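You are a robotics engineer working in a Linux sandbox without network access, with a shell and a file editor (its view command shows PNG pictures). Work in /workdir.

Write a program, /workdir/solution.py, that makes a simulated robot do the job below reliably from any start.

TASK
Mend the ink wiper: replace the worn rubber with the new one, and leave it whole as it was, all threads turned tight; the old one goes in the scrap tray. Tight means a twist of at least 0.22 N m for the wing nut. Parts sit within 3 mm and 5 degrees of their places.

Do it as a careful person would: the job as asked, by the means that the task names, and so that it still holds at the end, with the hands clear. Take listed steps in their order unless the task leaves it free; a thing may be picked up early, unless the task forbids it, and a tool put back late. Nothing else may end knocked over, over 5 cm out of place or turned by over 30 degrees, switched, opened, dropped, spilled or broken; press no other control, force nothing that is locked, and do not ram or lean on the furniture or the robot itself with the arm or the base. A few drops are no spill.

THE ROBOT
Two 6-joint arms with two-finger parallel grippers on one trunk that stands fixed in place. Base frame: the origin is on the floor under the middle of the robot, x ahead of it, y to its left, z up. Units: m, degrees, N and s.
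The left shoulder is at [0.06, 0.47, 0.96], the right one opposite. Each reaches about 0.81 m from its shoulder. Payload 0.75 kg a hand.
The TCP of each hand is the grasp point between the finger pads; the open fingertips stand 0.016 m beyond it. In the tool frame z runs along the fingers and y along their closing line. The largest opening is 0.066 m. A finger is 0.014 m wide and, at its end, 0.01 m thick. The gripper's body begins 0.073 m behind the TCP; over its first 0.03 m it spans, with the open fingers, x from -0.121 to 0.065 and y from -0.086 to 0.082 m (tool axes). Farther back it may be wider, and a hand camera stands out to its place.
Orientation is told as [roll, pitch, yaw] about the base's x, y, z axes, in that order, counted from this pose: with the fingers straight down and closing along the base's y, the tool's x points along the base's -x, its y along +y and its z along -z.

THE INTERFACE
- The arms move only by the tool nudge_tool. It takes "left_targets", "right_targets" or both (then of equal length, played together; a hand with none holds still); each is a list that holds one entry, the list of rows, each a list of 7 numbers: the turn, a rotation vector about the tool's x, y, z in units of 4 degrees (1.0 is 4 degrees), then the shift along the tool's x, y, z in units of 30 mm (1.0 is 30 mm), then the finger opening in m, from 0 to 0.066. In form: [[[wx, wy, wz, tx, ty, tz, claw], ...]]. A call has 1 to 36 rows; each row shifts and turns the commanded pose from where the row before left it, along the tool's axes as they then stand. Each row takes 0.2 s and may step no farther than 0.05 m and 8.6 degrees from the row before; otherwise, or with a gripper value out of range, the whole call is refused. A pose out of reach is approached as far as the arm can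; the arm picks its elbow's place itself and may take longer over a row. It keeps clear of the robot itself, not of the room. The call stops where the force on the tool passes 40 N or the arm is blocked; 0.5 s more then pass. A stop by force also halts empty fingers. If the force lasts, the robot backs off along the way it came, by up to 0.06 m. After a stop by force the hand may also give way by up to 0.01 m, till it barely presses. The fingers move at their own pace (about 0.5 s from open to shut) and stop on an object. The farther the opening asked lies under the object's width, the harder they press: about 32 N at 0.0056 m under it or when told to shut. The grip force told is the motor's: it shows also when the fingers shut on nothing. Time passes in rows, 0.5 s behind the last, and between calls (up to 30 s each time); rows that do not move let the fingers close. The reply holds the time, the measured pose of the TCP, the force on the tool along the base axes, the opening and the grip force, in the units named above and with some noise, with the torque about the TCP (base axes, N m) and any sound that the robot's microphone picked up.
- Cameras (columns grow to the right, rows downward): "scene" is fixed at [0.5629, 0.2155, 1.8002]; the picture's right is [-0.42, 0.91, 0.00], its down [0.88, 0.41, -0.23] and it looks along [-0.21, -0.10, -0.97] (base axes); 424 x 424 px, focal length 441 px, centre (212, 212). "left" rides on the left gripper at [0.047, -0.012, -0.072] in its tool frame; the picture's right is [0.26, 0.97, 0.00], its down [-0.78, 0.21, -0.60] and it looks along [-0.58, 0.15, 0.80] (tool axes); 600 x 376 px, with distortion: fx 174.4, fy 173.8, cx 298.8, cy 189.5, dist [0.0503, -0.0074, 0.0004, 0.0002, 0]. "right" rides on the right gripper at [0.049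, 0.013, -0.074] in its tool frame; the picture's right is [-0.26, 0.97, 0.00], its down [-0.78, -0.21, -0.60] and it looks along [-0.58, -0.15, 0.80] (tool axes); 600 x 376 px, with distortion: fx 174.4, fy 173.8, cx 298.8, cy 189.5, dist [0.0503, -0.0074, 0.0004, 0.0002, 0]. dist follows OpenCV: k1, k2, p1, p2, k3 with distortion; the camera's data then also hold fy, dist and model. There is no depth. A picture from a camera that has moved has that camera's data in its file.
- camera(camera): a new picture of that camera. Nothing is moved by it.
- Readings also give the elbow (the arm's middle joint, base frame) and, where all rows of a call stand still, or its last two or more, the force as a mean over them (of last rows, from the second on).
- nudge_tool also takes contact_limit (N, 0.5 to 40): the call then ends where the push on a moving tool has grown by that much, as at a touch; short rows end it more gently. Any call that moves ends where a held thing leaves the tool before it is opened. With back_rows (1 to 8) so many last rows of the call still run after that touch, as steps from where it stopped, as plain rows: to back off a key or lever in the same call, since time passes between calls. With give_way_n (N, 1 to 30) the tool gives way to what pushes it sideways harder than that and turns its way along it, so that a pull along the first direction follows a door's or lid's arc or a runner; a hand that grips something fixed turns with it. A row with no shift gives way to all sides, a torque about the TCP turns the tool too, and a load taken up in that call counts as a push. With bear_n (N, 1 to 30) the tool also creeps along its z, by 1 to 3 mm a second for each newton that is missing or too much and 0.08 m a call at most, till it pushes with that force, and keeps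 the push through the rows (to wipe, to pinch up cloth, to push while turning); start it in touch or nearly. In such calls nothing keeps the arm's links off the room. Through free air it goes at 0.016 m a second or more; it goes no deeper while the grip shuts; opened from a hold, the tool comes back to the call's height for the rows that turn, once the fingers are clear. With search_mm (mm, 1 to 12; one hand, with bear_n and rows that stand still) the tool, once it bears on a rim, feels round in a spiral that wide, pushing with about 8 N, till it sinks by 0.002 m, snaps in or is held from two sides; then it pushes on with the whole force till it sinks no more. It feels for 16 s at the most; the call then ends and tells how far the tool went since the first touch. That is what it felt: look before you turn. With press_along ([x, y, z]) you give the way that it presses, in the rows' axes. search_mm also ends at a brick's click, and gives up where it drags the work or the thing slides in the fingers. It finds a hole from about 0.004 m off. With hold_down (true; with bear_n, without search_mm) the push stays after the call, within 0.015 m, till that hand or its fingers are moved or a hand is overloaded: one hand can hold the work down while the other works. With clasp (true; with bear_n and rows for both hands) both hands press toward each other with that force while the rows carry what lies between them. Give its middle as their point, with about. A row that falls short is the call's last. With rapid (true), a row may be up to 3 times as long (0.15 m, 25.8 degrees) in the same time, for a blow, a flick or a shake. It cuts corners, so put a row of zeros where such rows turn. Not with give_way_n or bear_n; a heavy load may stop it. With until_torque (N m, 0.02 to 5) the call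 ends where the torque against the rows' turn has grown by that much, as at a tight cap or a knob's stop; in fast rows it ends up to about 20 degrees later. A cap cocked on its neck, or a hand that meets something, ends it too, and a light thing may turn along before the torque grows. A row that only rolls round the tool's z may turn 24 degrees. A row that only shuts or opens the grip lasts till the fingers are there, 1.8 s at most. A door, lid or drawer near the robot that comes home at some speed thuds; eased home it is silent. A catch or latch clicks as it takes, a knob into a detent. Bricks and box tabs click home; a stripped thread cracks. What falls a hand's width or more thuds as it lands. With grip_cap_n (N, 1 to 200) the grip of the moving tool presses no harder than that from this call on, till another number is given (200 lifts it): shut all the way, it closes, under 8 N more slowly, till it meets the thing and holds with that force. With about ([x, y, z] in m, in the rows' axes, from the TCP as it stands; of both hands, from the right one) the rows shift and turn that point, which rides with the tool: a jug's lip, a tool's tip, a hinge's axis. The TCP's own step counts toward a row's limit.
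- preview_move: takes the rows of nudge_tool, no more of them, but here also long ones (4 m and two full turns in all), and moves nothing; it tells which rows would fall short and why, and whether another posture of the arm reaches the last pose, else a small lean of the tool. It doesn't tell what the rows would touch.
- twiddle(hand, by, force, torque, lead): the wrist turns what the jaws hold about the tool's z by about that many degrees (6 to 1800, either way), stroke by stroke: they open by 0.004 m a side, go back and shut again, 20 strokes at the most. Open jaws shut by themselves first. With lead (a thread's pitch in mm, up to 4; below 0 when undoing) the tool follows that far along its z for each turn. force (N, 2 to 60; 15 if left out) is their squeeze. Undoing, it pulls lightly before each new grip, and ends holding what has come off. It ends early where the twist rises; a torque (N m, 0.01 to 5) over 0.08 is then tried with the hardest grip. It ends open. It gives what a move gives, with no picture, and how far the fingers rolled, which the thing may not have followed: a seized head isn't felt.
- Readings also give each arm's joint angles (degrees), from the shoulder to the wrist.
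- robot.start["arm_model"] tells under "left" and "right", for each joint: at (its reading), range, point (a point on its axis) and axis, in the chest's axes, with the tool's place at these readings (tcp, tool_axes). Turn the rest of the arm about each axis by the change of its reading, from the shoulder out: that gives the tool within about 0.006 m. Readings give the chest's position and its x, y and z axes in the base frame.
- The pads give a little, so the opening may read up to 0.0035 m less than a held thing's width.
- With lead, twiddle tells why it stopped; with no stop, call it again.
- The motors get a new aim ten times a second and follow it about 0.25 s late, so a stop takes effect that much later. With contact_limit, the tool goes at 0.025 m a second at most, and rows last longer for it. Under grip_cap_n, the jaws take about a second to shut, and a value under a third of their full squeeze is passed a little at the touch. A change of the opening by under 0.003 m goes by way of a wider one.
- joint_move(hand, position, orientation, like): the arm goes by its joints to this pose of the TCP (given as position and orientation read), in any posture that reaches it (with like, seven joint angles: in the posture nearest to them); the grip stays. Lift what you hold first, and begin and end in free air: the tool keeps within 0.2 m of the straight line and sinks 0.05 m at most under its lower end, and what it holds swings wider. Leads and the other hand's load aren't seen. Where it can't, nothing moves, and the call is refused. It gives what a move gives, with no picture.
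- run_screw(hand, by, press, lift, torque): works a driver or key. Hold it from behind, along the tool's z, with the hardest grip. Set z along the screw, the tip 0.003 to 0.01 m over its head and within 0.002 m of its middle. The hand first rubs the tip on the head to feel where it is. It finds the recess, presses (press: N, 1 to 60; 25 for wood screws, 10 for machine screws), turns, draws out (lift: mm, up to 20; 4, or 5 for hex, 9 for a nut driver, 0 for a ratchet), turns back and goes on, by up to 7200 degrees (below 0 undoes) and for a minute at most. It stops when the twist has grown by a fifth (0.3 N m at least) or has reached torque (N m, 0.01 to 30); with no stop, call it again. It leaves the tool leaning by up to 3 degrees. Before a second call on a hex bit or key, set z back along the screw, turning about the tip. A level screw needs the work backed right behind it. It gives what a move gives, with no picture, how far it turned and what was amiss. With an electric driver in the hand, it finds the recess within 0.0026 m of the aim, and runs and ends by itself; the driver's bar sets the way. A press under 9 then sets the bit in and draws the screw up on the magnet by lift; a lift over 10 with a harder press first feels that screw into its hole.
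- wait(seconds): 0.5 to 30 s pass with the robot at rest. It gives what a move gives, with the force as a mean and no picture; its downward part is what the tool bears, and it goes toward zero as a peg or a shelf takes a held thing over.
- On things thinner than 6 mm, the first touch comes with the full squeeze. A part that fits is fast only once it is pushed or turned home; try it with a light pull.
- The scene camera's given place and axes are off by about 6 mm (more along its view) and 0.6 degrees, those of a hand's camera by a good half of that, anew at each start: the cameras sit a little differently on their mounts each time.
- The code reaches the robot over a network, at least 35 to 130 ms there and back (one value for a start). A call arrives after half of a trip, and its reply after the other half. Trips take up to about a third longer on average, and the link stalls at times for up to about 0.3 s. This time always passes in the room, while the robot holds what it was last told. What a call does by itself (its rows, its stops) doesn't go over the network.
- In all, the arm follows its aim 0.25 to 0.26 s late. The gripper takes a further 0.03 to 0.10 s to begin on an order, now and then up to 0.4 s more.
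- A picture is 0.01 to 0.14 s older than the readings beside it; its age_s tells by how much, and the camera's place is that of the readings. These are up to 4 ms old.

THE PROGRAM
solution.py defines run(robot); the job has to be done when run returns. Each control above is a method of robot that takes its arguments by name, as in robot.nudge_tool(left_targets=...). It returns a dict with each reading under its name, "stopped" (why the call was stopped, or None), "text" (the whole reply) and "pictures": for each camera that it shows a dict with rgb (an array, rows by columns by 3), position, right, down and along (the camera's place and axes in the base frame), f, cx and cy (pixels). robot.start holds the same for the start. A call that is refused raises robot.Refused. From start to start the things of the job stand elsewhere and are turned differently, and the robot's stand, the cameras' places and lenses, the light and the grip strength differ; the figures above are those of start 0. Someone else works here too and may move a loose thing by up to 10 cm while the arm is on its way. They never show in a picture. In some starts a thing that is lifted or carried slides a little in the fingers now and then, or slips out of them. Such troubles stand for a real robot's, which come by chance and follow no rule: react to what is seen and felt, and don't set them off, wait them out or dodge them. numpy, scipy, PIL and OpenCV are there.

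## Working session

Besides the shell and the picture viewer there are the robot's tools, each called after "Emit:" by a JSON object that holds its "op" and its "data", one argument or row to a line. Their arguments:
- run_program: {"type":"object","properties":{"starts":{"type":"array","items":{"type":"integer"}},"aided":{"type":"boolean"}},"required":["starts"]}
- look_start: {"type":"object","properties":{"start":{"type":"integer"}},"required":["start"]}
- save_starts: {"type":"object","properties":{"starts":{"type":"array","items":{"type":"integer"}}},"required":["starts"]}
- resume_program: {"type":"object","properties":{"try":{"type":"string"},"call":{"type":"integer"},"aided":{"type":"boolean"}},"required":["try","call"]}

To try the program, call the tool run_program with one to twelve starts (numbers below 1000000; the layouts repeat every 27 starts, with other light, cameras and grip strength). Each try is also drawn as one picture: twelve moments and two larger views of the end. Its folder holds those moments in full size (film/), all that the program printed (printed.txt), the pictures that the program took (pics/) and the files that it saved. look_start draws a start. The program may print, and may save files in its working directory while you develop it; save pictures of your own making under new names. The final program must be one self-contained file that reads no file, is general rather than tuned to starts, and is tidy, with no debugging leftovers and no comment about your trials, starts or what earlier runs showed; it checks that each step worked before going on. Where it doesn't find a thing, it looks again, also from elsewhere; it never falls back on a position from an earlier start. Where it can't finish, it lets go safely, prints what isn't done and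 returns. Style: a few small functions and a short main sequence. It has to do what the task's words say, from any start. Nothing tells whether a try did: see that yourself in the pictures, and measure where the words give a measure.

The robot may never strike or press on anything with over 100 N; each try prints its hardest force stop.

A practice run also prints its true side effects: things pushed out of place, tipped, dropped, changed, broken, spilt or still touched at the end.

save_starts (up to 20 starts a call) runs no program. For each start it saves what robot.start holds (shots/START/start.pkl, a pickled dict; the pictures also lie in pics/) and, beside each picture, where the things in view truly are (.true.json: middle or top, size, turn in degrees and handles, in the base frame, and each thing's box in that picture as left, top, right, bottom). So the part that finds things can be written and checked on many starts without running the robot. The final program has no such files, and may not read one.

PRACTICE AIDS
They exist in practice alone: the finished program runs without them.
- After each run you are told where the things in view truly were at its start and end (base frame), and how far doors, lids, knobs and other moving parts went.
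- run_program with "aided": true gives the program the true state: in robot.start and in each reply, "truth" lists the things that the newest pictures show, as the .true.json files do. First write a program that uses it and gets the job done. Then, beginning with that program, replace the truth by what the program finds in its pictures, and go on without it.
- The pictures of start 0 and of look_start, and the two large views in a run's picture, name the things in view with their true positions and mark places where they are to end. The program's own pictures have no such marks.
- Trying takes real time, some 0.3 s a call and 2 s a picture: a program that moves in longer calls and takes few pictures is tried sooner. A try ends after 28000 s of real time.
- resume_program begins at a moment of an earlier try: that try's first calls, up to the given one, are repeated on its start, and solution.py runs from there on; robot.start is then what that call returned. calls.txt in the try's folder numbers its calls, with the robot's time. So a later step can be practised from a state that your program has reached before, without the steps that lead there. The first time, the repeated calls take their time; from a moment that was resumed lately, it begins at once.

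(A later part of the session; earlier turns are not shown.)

Emit:
{"op": "run_program", "data": {
  "starts": [29,32,34,39,36,38,49,45],
  "aided": true
}}

```text
start 29: the program ran to its end; ended at 1661 s after 1382 calls; force stops 0; side effects: none; picture: runs/027_start29/film.png
truly, at the start (base frame, m): wiper handle middle [0.485, 0.015, 0.767], turned -114.0 degrees; new rubber middle [0.527, 0.165, 0.761], turned 179.0 degrees; clamp bar middle [0.463, 0.024, 0.772], turned -114.0 degrees; wing nut middle [0.486, 0.074, 0.785], turned -114.0 degrees; wing nut middle [0.441, -0.026, 0.785], turned -114.0 degrees; worn rubber middle [0.453, 0.029, 0.764], turned -114.0 degrees; tray top [0.481, -0.182, 0.754], turned -81.0 degrees; spares board middle [0.432, 0.28, 0.759], turned -89.0 degrees; scrap tray middle [0.481, -0.182, 0.765], turned -81.0 degrees; foam offcut middle [0.685, 0.294, 0.752]; rubber band middle [0.509, -0.381, 0.751], turned -90.0 degrees; flowered cloth middle [0.693, 0.362, 0.753]; cord offcut middle [0.561, -0.382, 0.752]; jar lid middle [0.614, -0.426, 0.813], turned -90.0 degrees
truly, at the end (base frame, m): wiper handle middle [0.483, 0.013, 0.767], turned -112.0 degrees; new rubber middle [0.45, 0.026, 0.764], turned -112.0 degrees; clamp bar middle [0.461, 0.022, 0.772], turned -112.0 degrees; wing nut middle [0.481, 0.073, 0.785], turned 65.0 degrees; wing nut middle [0.44, -0.029, 0.785], turned 70.0 degrees; worn rubber middle [0.479, -0.183, 0.758], turned -170.0 degrees; tray top [0.481, -0.182, 0.754], turned -81.0 degrees; cardboard sheet middle [0.425, -0.54, 0.752], turned -90.0 degrees; masking tape wad middle [0.482, -0.515, 0.758], turned -115.0 degrees; bottle cap middle [0.604, -0.553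, 0.89], turned -162.0 degrees; cardboard disc middle [0.533, -0.51, 0.751], turned -90.0 degrees; rubber band middle [0.53, -0.455, 0.754], turned -90.0 degrees; rubber band middle [0.536, -0.563, 0.752], turned -90.0 degrees; rubber band middle [0.532, -0.451, 0.752], turned -90.0 degrees; masking tape wad middle [0.544, -0.579, 0.759], turned -138.0 degrees; rubber band middle [0.539, -0.45, 0.755], turned -90.0 degrees
The wiper is mended.

start 32: the program ran to its end; ended at 1455 s after 1258 calls; force stops 0; side effects: none; picture: runs/027_start32/film.png
truly, at the start (base frame, m): wiper handle middle [0.568, 0.133, 0.767], turned -88.0 degrees; new rubber middle [0.444, 0.167, 0.754], turned 103.0 degrees; clamp bar middle [0.545, 0.132, 0.772], turned -88.0 degrees; wing nut middle [0.543, 0.187, 0.785], turned -88.0 degrees; wing nut middle [0.547, 0.078, 0.785], turned -88.0 degrees; worn rubber middle [0.533, 0.132, 0.764], turned -88.0 degrees; tray top [0.515, -0.12, 0.754], turned -95.0 degrees; scrap tray middle [0.515, -0.12, 0.765], turned -95.0 degrees; spares board middle [0.487, 0.402, 0.759], turned -93.0 degrees; cord offcut middle [0.611, -0.282, 0.752]; jar lid middle [0.664, -0.326, 0.813], turned -90.0 degrees
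truly, at the end (base frame, m): wiper handle middle [0.487, 0.182, 0.767], turned -107.0 degrees; new rubber middle [0.453, 0.192, 0.764], turned -107.0 degrees; clamp bar middle [0.464, 0.189, 0.772], turned -107.0 degrees; wing nut middle [0.5, 0.255, 0.781], turned 118.0 degrees; wing nut middle [0.44, 0.383, 0.767], turned -6.0 degrees; worn rubber middle [0.599, 0.064, 0.754], turned -15.0 degrees; tray top [0.515, -0.12, 0.754], turned -95.0 degrees; cardboard sheet middle [0.475, -0.44, 0.752], turned -90.0 degrees; spares board middle [0.471, 0.408, 0.759], turned -97.0 degrees; masking tape wad middle [0.594, -0.479, 0.759], turned -138.0 degrees
Beginning again: the new rubber does not go over the studs
Beginning again: the left arm was stopped: stopped in row 1 (left hand): the held thing left the tool; the commanded pose is now the measured one
Beginning again: a wing nut is not on its stud
Beginning again: there is no way to move the wing nut
Beginning again: there is no way to move the wing nut
Beginning again: there is no way to move the wing nut
Beginning again: there is no way to move the wing nut
Beginning again: the fingers met something beside the wing nut
Beginning again: the wing nut is not where it was
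Beginning again: there is no way to move the wing nut
Beginning again: the left arm was stopped: stopped in row 1 (left hand): the held thing left the tool; the commanded pose is now the measured one
Stopped: the work on the wing nut keeps failing. Not done: fasten wing nut, fasten wing nut, throw_out worn rubber

start 34: the program ran to its end; ended at 688 s after 542 calls; force stops 0; side effects: none; picture: runs/027_start34/film.png
truly, at the start (base frame, m): wiper handle middle [0.503, 0.075, 0.767], turned -103.0 degrees; new rubber middle [0.51, 0.34, 0.77], turned 22.0 degrees; clamp bar middle [0.48, 0.08, 0.772], turned -103.0 degrees; wing nut middle [0.492, 0.134, 0.785], turned -103.0 degrees; wing nut middle [0.467, 0.027, 0.785], turned -103.0 degrees; worn rubber middle [0.469, 0.083, 0.764], turned -103.0 degrees; tray top [0.59, -0.094, 0.754], turned -89.0 degrees; scrap tray middle [0.59, -0.094, 0.765], turned -89.0 degrees; spares board middle [0.549, 0.382, 0.759], turned -107.0 degrees; rubber band middle [0.609, -0.281, 0.751], turned -90.0 degrees
truly, at the end (base frame, m): wiper handle middle [0.49, 0.137, 0.767], turned -104.0 degrees; new rubber middle [0.51, 0.34, 0.77], turned 22.0 degrees; clamp bar middle [0.468, 0.143, 0.772], turned -104.0 degrees; wing nut middle [0.515, 0.427, 0.767], turned -3.0 degrees; wing nut middle [0.471, 0.066, 0.778], turned 66.0 degrees; worn rubber middle [0.456, 0.146, 0.764], turned -104.0 degrees; tray top [0.59, -0.094, 0.754], turned -89.0 degrees; cardboard sheet middle [0.525, -0.44, 0.752], turned -90.0 degrees; spares board middle [0.55, 0.382, 0.759], turned -107.0 degrees
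Beginning again: the wiper does not sit in the fingers as it should
Beginning again: the left arm was stopped: stopped in row 1 (left hand): the held thing left the tool; the commanded pose is now the measured one
Beginning again: there is no way to move the wing nut
Beginning again: there is no way to move the wing nut
Beginning again: there is no way to move the wing nut
Beginning again: there is no way to move the wing nut
Beginning again: there is no way to move the wing nut
Beginning again: there is no way to move the wing nut
Beginning again: there is no way to move the wing nut
Beginning again: there is no way to move the wing nut
Beginning again: there is no way to move the wing nut
Beginning again: there is no way to move the wing nut
Stopped: the work on the wing nut keeps failing. Not done: put_by wing nut, put_by clamp bar, remove worn rubber, fit new rubber, fit clamp bar, fasten wing nut, fasten wing nut, throw_out worn rubber
While withdrawing: there is no way to move the wing nut

start 39: the program ran to its end; ended at 1696 s after 1286 calls; force stops 0; side effects: none; picture: runs/027_start39/film.png
truly, at the start (base frame, m): wiper handle middle [0.435, -0.047, 0.767], turned -43.0 degrees; new rubber middle [0.288, 0.116, 0.764], turned 91.0 degrees; clamp bar middle [0.42, -0.064, 0.772], turned -43.0 degrees; wing nut middle [0.379, -0.027, 0.785], turned -43.0 degrees; wing nut middle [0.46, -0.102, 0.785], turned -43.0 degrees; worn rubber middle [0.412, -0.073, 0.764], turned -43.0 degrees; tray top [0.416, -0.328, 0.754], turned -81.0 degrees; spares board middle [0.369, 0.217, 0.759], turned -93.0 degrees; scrap tray middle [0.416, -0.328, 0.765], turned -81.0 degrees; foam offcut middle [0.635, 0.194, 0.752]; flowered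 cloth middle [0.643, 0.261, 0.753]; cord offcut middle [0.511, -0.482, 0.752]; jar lid middle [0.564, -0.526, 0.813], turned -90.0 degrees
truly, at the end (base frame, m): wiper handle middle [0.492, -0.144, 0.767], turned -45.0 degrees; new rubber middle [0.467, -0.169, 0.764], turned -45.0 degrees; clamp bar middle [0.475, -0.161, 0.772], turned -45.0 degrees; wing nut middle [0.431, -0.146, 0.777], turned -20.0 degrees; wing nut middle [0.326, -0.23, 0.759], turned 2.0 degrees; worn rubber middle [0.411, -0.33, 0.758], turned -170.0 degrees; tray top [0.416, -0.328, 0.754], turned -81.0 degrees; cardboard sheet middle [0.375, -0.64, 0.752], turned -90.0 degrees; masking tape wad middle [0.432, -0.615, 0.758], turned -115.0 degrees; rubber band middle [0.458, -0.481, 0.751], turned -90.0 degrees; bottle cap middle [0.554, -0.653, 0.89], turned -162.0 degrees; rubber band middle [0.48, -0.555, 0.754], turned -90.0 degrees; rubber band middle [0.482, -0.551, 0.752], turned -90.0 degrees; rubber band middle [0.489, -0.55, 0.755], turned -90.0 degrees; rubber band middle [0.488, -0.549, 0.751], turned -90.0 degrees; cardboard disc middle [0.483, -0.61, 0.751], turned -90.0 degrees
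Beginning again: a wing nut is not on its stud
Beginning again: there is no way to move the wing nut
Beginning again: there is no way to move the wing nut
Beginning again: the wing nut is not where it was
Beginning again: the wing nut is not where it was
Beginning again: there is no way to move the wing nut
Beginning again: there is no way to move the wing nut
Beginning again: the wing nut does not get to its place
Beginning again: the wing nut does not get to its place
Beginning again: there is no way to move the wing nut
Stopped: the work on the wing nut keeps failing. Not done: fasten wing nut, fasten wing nut, throw_out worn rubber

start 36: the program ran to its end; ended at 1808 s after 1396 calls; force stops 0; side effects: none; picture: runs/027_start36/film.png
truly, at the start (base frame, m): wiper handle middle [0.522, 0.055, 0.767], turned -130.0 degrees; new rubber middle [0.591, 0.28, 0.768], turned 166.0 degrees; clamp bar middle [0.503, 0.07, 0.772], turned -130.0 degrees; wing nut middle [0.539, 0.112, 0.785], turned -130.0 degrees; wing nut middle [0.468, 0.028, 0.785], turned -130.0 degrees; worn rubber middle [0.495, 0.077, 0.764], turned -130.0 degrees; tray top [0.578, -0.169, 0.754], turned -104.0 degrees; spares board middle [0.551, 0.331, 0.759], turned -87.0 degrees; scrap tray middle [0.578, -0.169, 0.765], turned -104.0 degrees
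truly, at the end (base frame, m): wiper handle middle [0.516, 0.053, 0.767], turned -131.0 degrees; new rubber middle [0.49, 0.075, 0.764], turned -131.0 degrees; clamp bar middle [0.499, 0.068, 0.772], turned -131.0 degrees; wing nut middle [0.535, 0.11, 0.785], turned 44.0 degrees; wing nut middle [0.462, 0.027, 0.785], turned 34.0 degrees; worn rubber middle [0.575, -0.179, 0.758], turned 167.0 degrees; tray top [0.576, -0.17, 0.754], turned -104.0 degrees; cardboard sheet middle [0.525, -0.49, 0.752], turned -90.0 degrees; spares board middle [0.551, 0.331, 0.759], turned -87.0 degrees
Beginning again: something holds the right hand back
The wiper is mended.

start 38: the program ran to its end; ended at 1425 s after 1114 calls; force stops 0; side effects: none; picture: runs/027_start38/film.png
truly, at the start (base frame, m): wiper handle middle [0.521, 0.087, 0.767], turned -110.0 degrees; new rubber middle [0.478, 0.326, 0.762], turned -179.0 degrees; clamp bar middle [0.499, 0.095, 0.772], turned -110.0 degrees; wing nut middle [0.517, 0.146, 0.785], turned -110.0 degrees; wing nut middle [0.48, 0.043, 0.785], turned -110.0 degrees; worn rubber middle [0.488, 0.099, 0.764], turned -110.0 degrees; tray top [0.522, -0.165, 0.754], turned -77.0 degrees; scrap tray middle [0.522, -0.165, 0.765], turned -77.0 degrees; spares board middle [0.486, 0.349, 0.759], turned -104.0 degrees; rubber band middle [0.558, -0.331, 0.751], turned -90.0 degrees; cord offcut middle [0.611, -0.332, 0.752]
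truly, at the end (base frame, m): wiper handle middle [0.388, 0.029, 0.767], turned -93.0 degrees; new rubber middle [0.353, 0.03, 0.764], turned -93.0 degrees; clamp bar middle [0.364, 0.03, 0.772], turned -93.0 degrees; wing nut middle [0.368, 0.085, 0.785], turned 75.0 degrees; wing nut middle [0.378, -0.029, 0.784], turned 161.0 degrees; worn rubber middle [0.515, -0.167, 0.758], turned -165.0 degrees; tray top [0.522, -0.165, 0.754], turned -77.0 degrees; cardboard sheet middle [0.475, -0.49, 0.752], turned -90.0 degrees; spares board middle [0.486, 0.349, 0.759], turned -104.0 degrees; masking tape wad middle [0.532, -0.465, 0.758], turned -115.0 degrees; bottle cap middle [0.654, -0.503, 0.89], turned -162.0 degrees; rubber band middle [0.586, -0.513, 0.752], turned -90.0 degrees; masking tape wad middle [0.594, -0.529, 0.759], turned -138.0 degrees; cardboard disc middle [0.583, -0.46, 0.751], turned -90.0 degrees; rubber band middle [0.58, -0.405, 0.754], turned -90.0 degrees; rubber band middle [0.582, -0.401, 0.752], turned -90.0 degrees
Beginning again: a wing nut is not on its stud
Beginning again: there is no way to move the wing nut
Beginning again: there is no way to move the wing nut
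Beginning again: there is no way to move the wing nut
Beginning again: there is no way to move the wing nut
Beginning again: there is no way to move the wing nut
Beginning again: there is no way to move the wing nut
Beginning again: there is no way to move the wing nut
Beginning again: there is no way to move the wing nut
Beginning again: there is no way to move the wing nut
Stopped: the work on the wing nut keeps failing. Not done: fasten wing nut, throw_out worn rubber

start 49: the program ran to its end; ended at 1862 s after 1066 calls; force stops 0; side effects: none; picture: runs/027_start49/film.png
truly, at the start (base frame, m): wiper handle middle [0.464, 0.04, 0.767], turned -71.0 degrees; new rubber middle [0.511, 0.267, 0.765], turned 92.0 degrees; clamp bar middle [0.442, 0.033, 0.772], turned -71.0 degrees; wing nut middle [0.425, 0.085, 0.785], turned -71.0 degrees; wing nut middle [0.46, -0.019, 0.785], turned -71.0 degrees; worn rubber middle [0.431, 0.029, 0.764], turned -71.0 degrees; tray top [0.476, -0.223, 0.754], turned -115.0 degrees; spares board middle [0.441, 0.28, 0.759], turned -98.0 degrees; scrap tray middle [0.476, -0.223, 0.765], turned -115.0 degrees; rubber band middle [0.508, -0.381, 0.751], turned -90.0 degrees; cloth scrap middle [0.576, 0.458, 0.751]; foam offcut middle [0.685, 0.294, 0.752]; flowered cloth middle [0.693, 0.361, 0.753]; cord offcut middle [0.561, -0.382, 0.752]
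truly, at the end (base frame, m): wiper handle middle [0.388, 0.012, 0.767], turned -70.0 degrees; new rubber middle [0.611, 0.196, 0.754], turned 1.0 degrees; clamp bar middle [0.464, 0.452, 0.754], turned -28.0 degrees; wing nut middle [0.387, 0.255, 0.767], turned 2.0 degrees; wing nut middle [0.493, -0.121, 0.759], turned 2.0 degrees; worn rubber middle [0.349, -0.006, 0.772], turned -73.0 degrees; tray top [0.476, -0.223, 0.754], turned -115.0 degrees; cardboard sheet middle [0.425, -0.54, 0.752], turned -90.0 degrees; masking tape wad middle [0.482, -0.515, 0.758], turned -115.0 degrees; bottle cap middle [0.604, -0.553, 0.89], turned -162.0 degrees; cardboard disc middle [0.533, -0.51, 0.751], turned -90.0 degrees; rubber band middle [0.53, -0.455, 0.754], turned -90.0 degrees; rubber band middle [0.536, -0.563, 0.752], turned -90.0 degrees; rubber band middle [0.532, -0.451, 0.752], turned -90.0 degrees; rubber band middle [0.539, -0.45, 0.755], turned -90.0 degrees; rubber band middle [0.508, -0.381, 0.751], turned -90.0 degrees
Beginning again: the right arm was stopped: stopped in row 4 (right hand): the held thing left the tool; the commanded pose is now the measured one
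Beginning again: there is no way to move the worn rubber
Beginning again: there is no way to move the worn rubber
Beginning again: the worn rubber is not where it was
Beginning again: there is no way to move the worn rubber
Beginning again: there is no way to move the worn rubber
Beginning again: there is no way to move the worn rubber
Beginning again: the worn rubber is not where it was
Beginning again: there is no way to move the worn rubber
Beginning again: there is no way to move the worn rubber
Stopped: the work on the worn rubber keeps failing. Not done: remove worn rubber, fit new rubber, fit clamp bar, fasten wing nut, fasten wing nut, throw_out worn rubber

start 45: the program ran to its end; ended at 1733 s after 1279 calls; force stops 0; side effects: none; picture: runs/027_start45/film.png
truly, at the start (base frame, m): wiper handle middle [0.426, -0.118, 0.767], turned -103.0 degrees; new rubber middle [0.372, 0.15, 0.769], turned -117.0 degrees; clamp bar middle [0.403, -0.113, 0.772], turned -103.0 degrees; wing nut middle [0.415, -0.059, 0.785], turned -103.0 degrees; wing nut middle [0.391, -0.166, 0.785], turned -103.0 degrees; worn rubber middle [0.392, -0.11, 0.764], turned -103.0 degrees; tray top [0.399, -0.327, 0.754], turned -73.0 degrees; scrap tray middle [0.399, -0.327, 0.765], turned -73.0 degrees; rubber band middle [0.458, -0.481, 0.751], turned -90.0 degrees; spares board middle [0.404, 0.185, 0.759], turned -96.0 degrees; cord offcut middle [0.511, -0.482, 0.752]; jar lid middle [0.564, -0.526, 0.813], turned -90.0 degrees; pigment jar middle [0.564, -0.526, 0.784], turned -90.0 degrees; masking tape wad middle [0.432, -0.615, 0.758], turned -115.0 degrees; bottle cap middle [0.554, -0.653, 0.89], turned -162.0 degrees; cardboard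 sheet middle [0.375, -0.64, 0.752], turned -90.0 degrees
truly, at the end (base frame, m): wiper handle middle [0.426, -0.115, 0.767], turned -105.0 degrees; new rubber middle [0.392, -0.106, 0.764], turned -105.0 degrees; clamp bar middle [0.403, -0.108, 0.772], turned -104.0 degrees; wing nut middle [0.417, -0.056, 0.785], turned 71.0 degrees; wing nut middle [0.389, -0.162, 0.785], turned 64.0 degrees; worn rubber middle [0.398, -0.336, 0.758], turned -162.0 degrees; tray top [0.399, -0.328, 0.754], turned -72.0 degrees; cardboard sheet middle [0.375, -0.64, 0.752], turned -90.0 degrees; masking tape wad middle [0.432, -0.615, 0.758], turned -115.0 degrees; rubber band middle [0.458, -0.481, 0.751], turned -90.0 degrees; rubber band middle [0.48, -0.555, 0.754], turned -90.0 degrees; bottle cap middle [0.554, -0.653, 0.89], turned -162.0 degrees; rubber band middle [0.482, -0.551, 0.752], turned -90.0 degrees; scrap tray middle [0.399, -0.328, 0.765], turned -72.0 degrees; rubber band middle [0.489, -0.55, 0.755], turned -90.0 degrees; rubber band middle [0.488, -0.549, 0.751], turned -90.0 degrees
Beginning again: the right arm was stopped: stopped in row 11 (right hand): the held thing left the tool; the commanded pose is now the measured one
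Beginning again: the new rubber does not get to its place
The wiper is mended.
```

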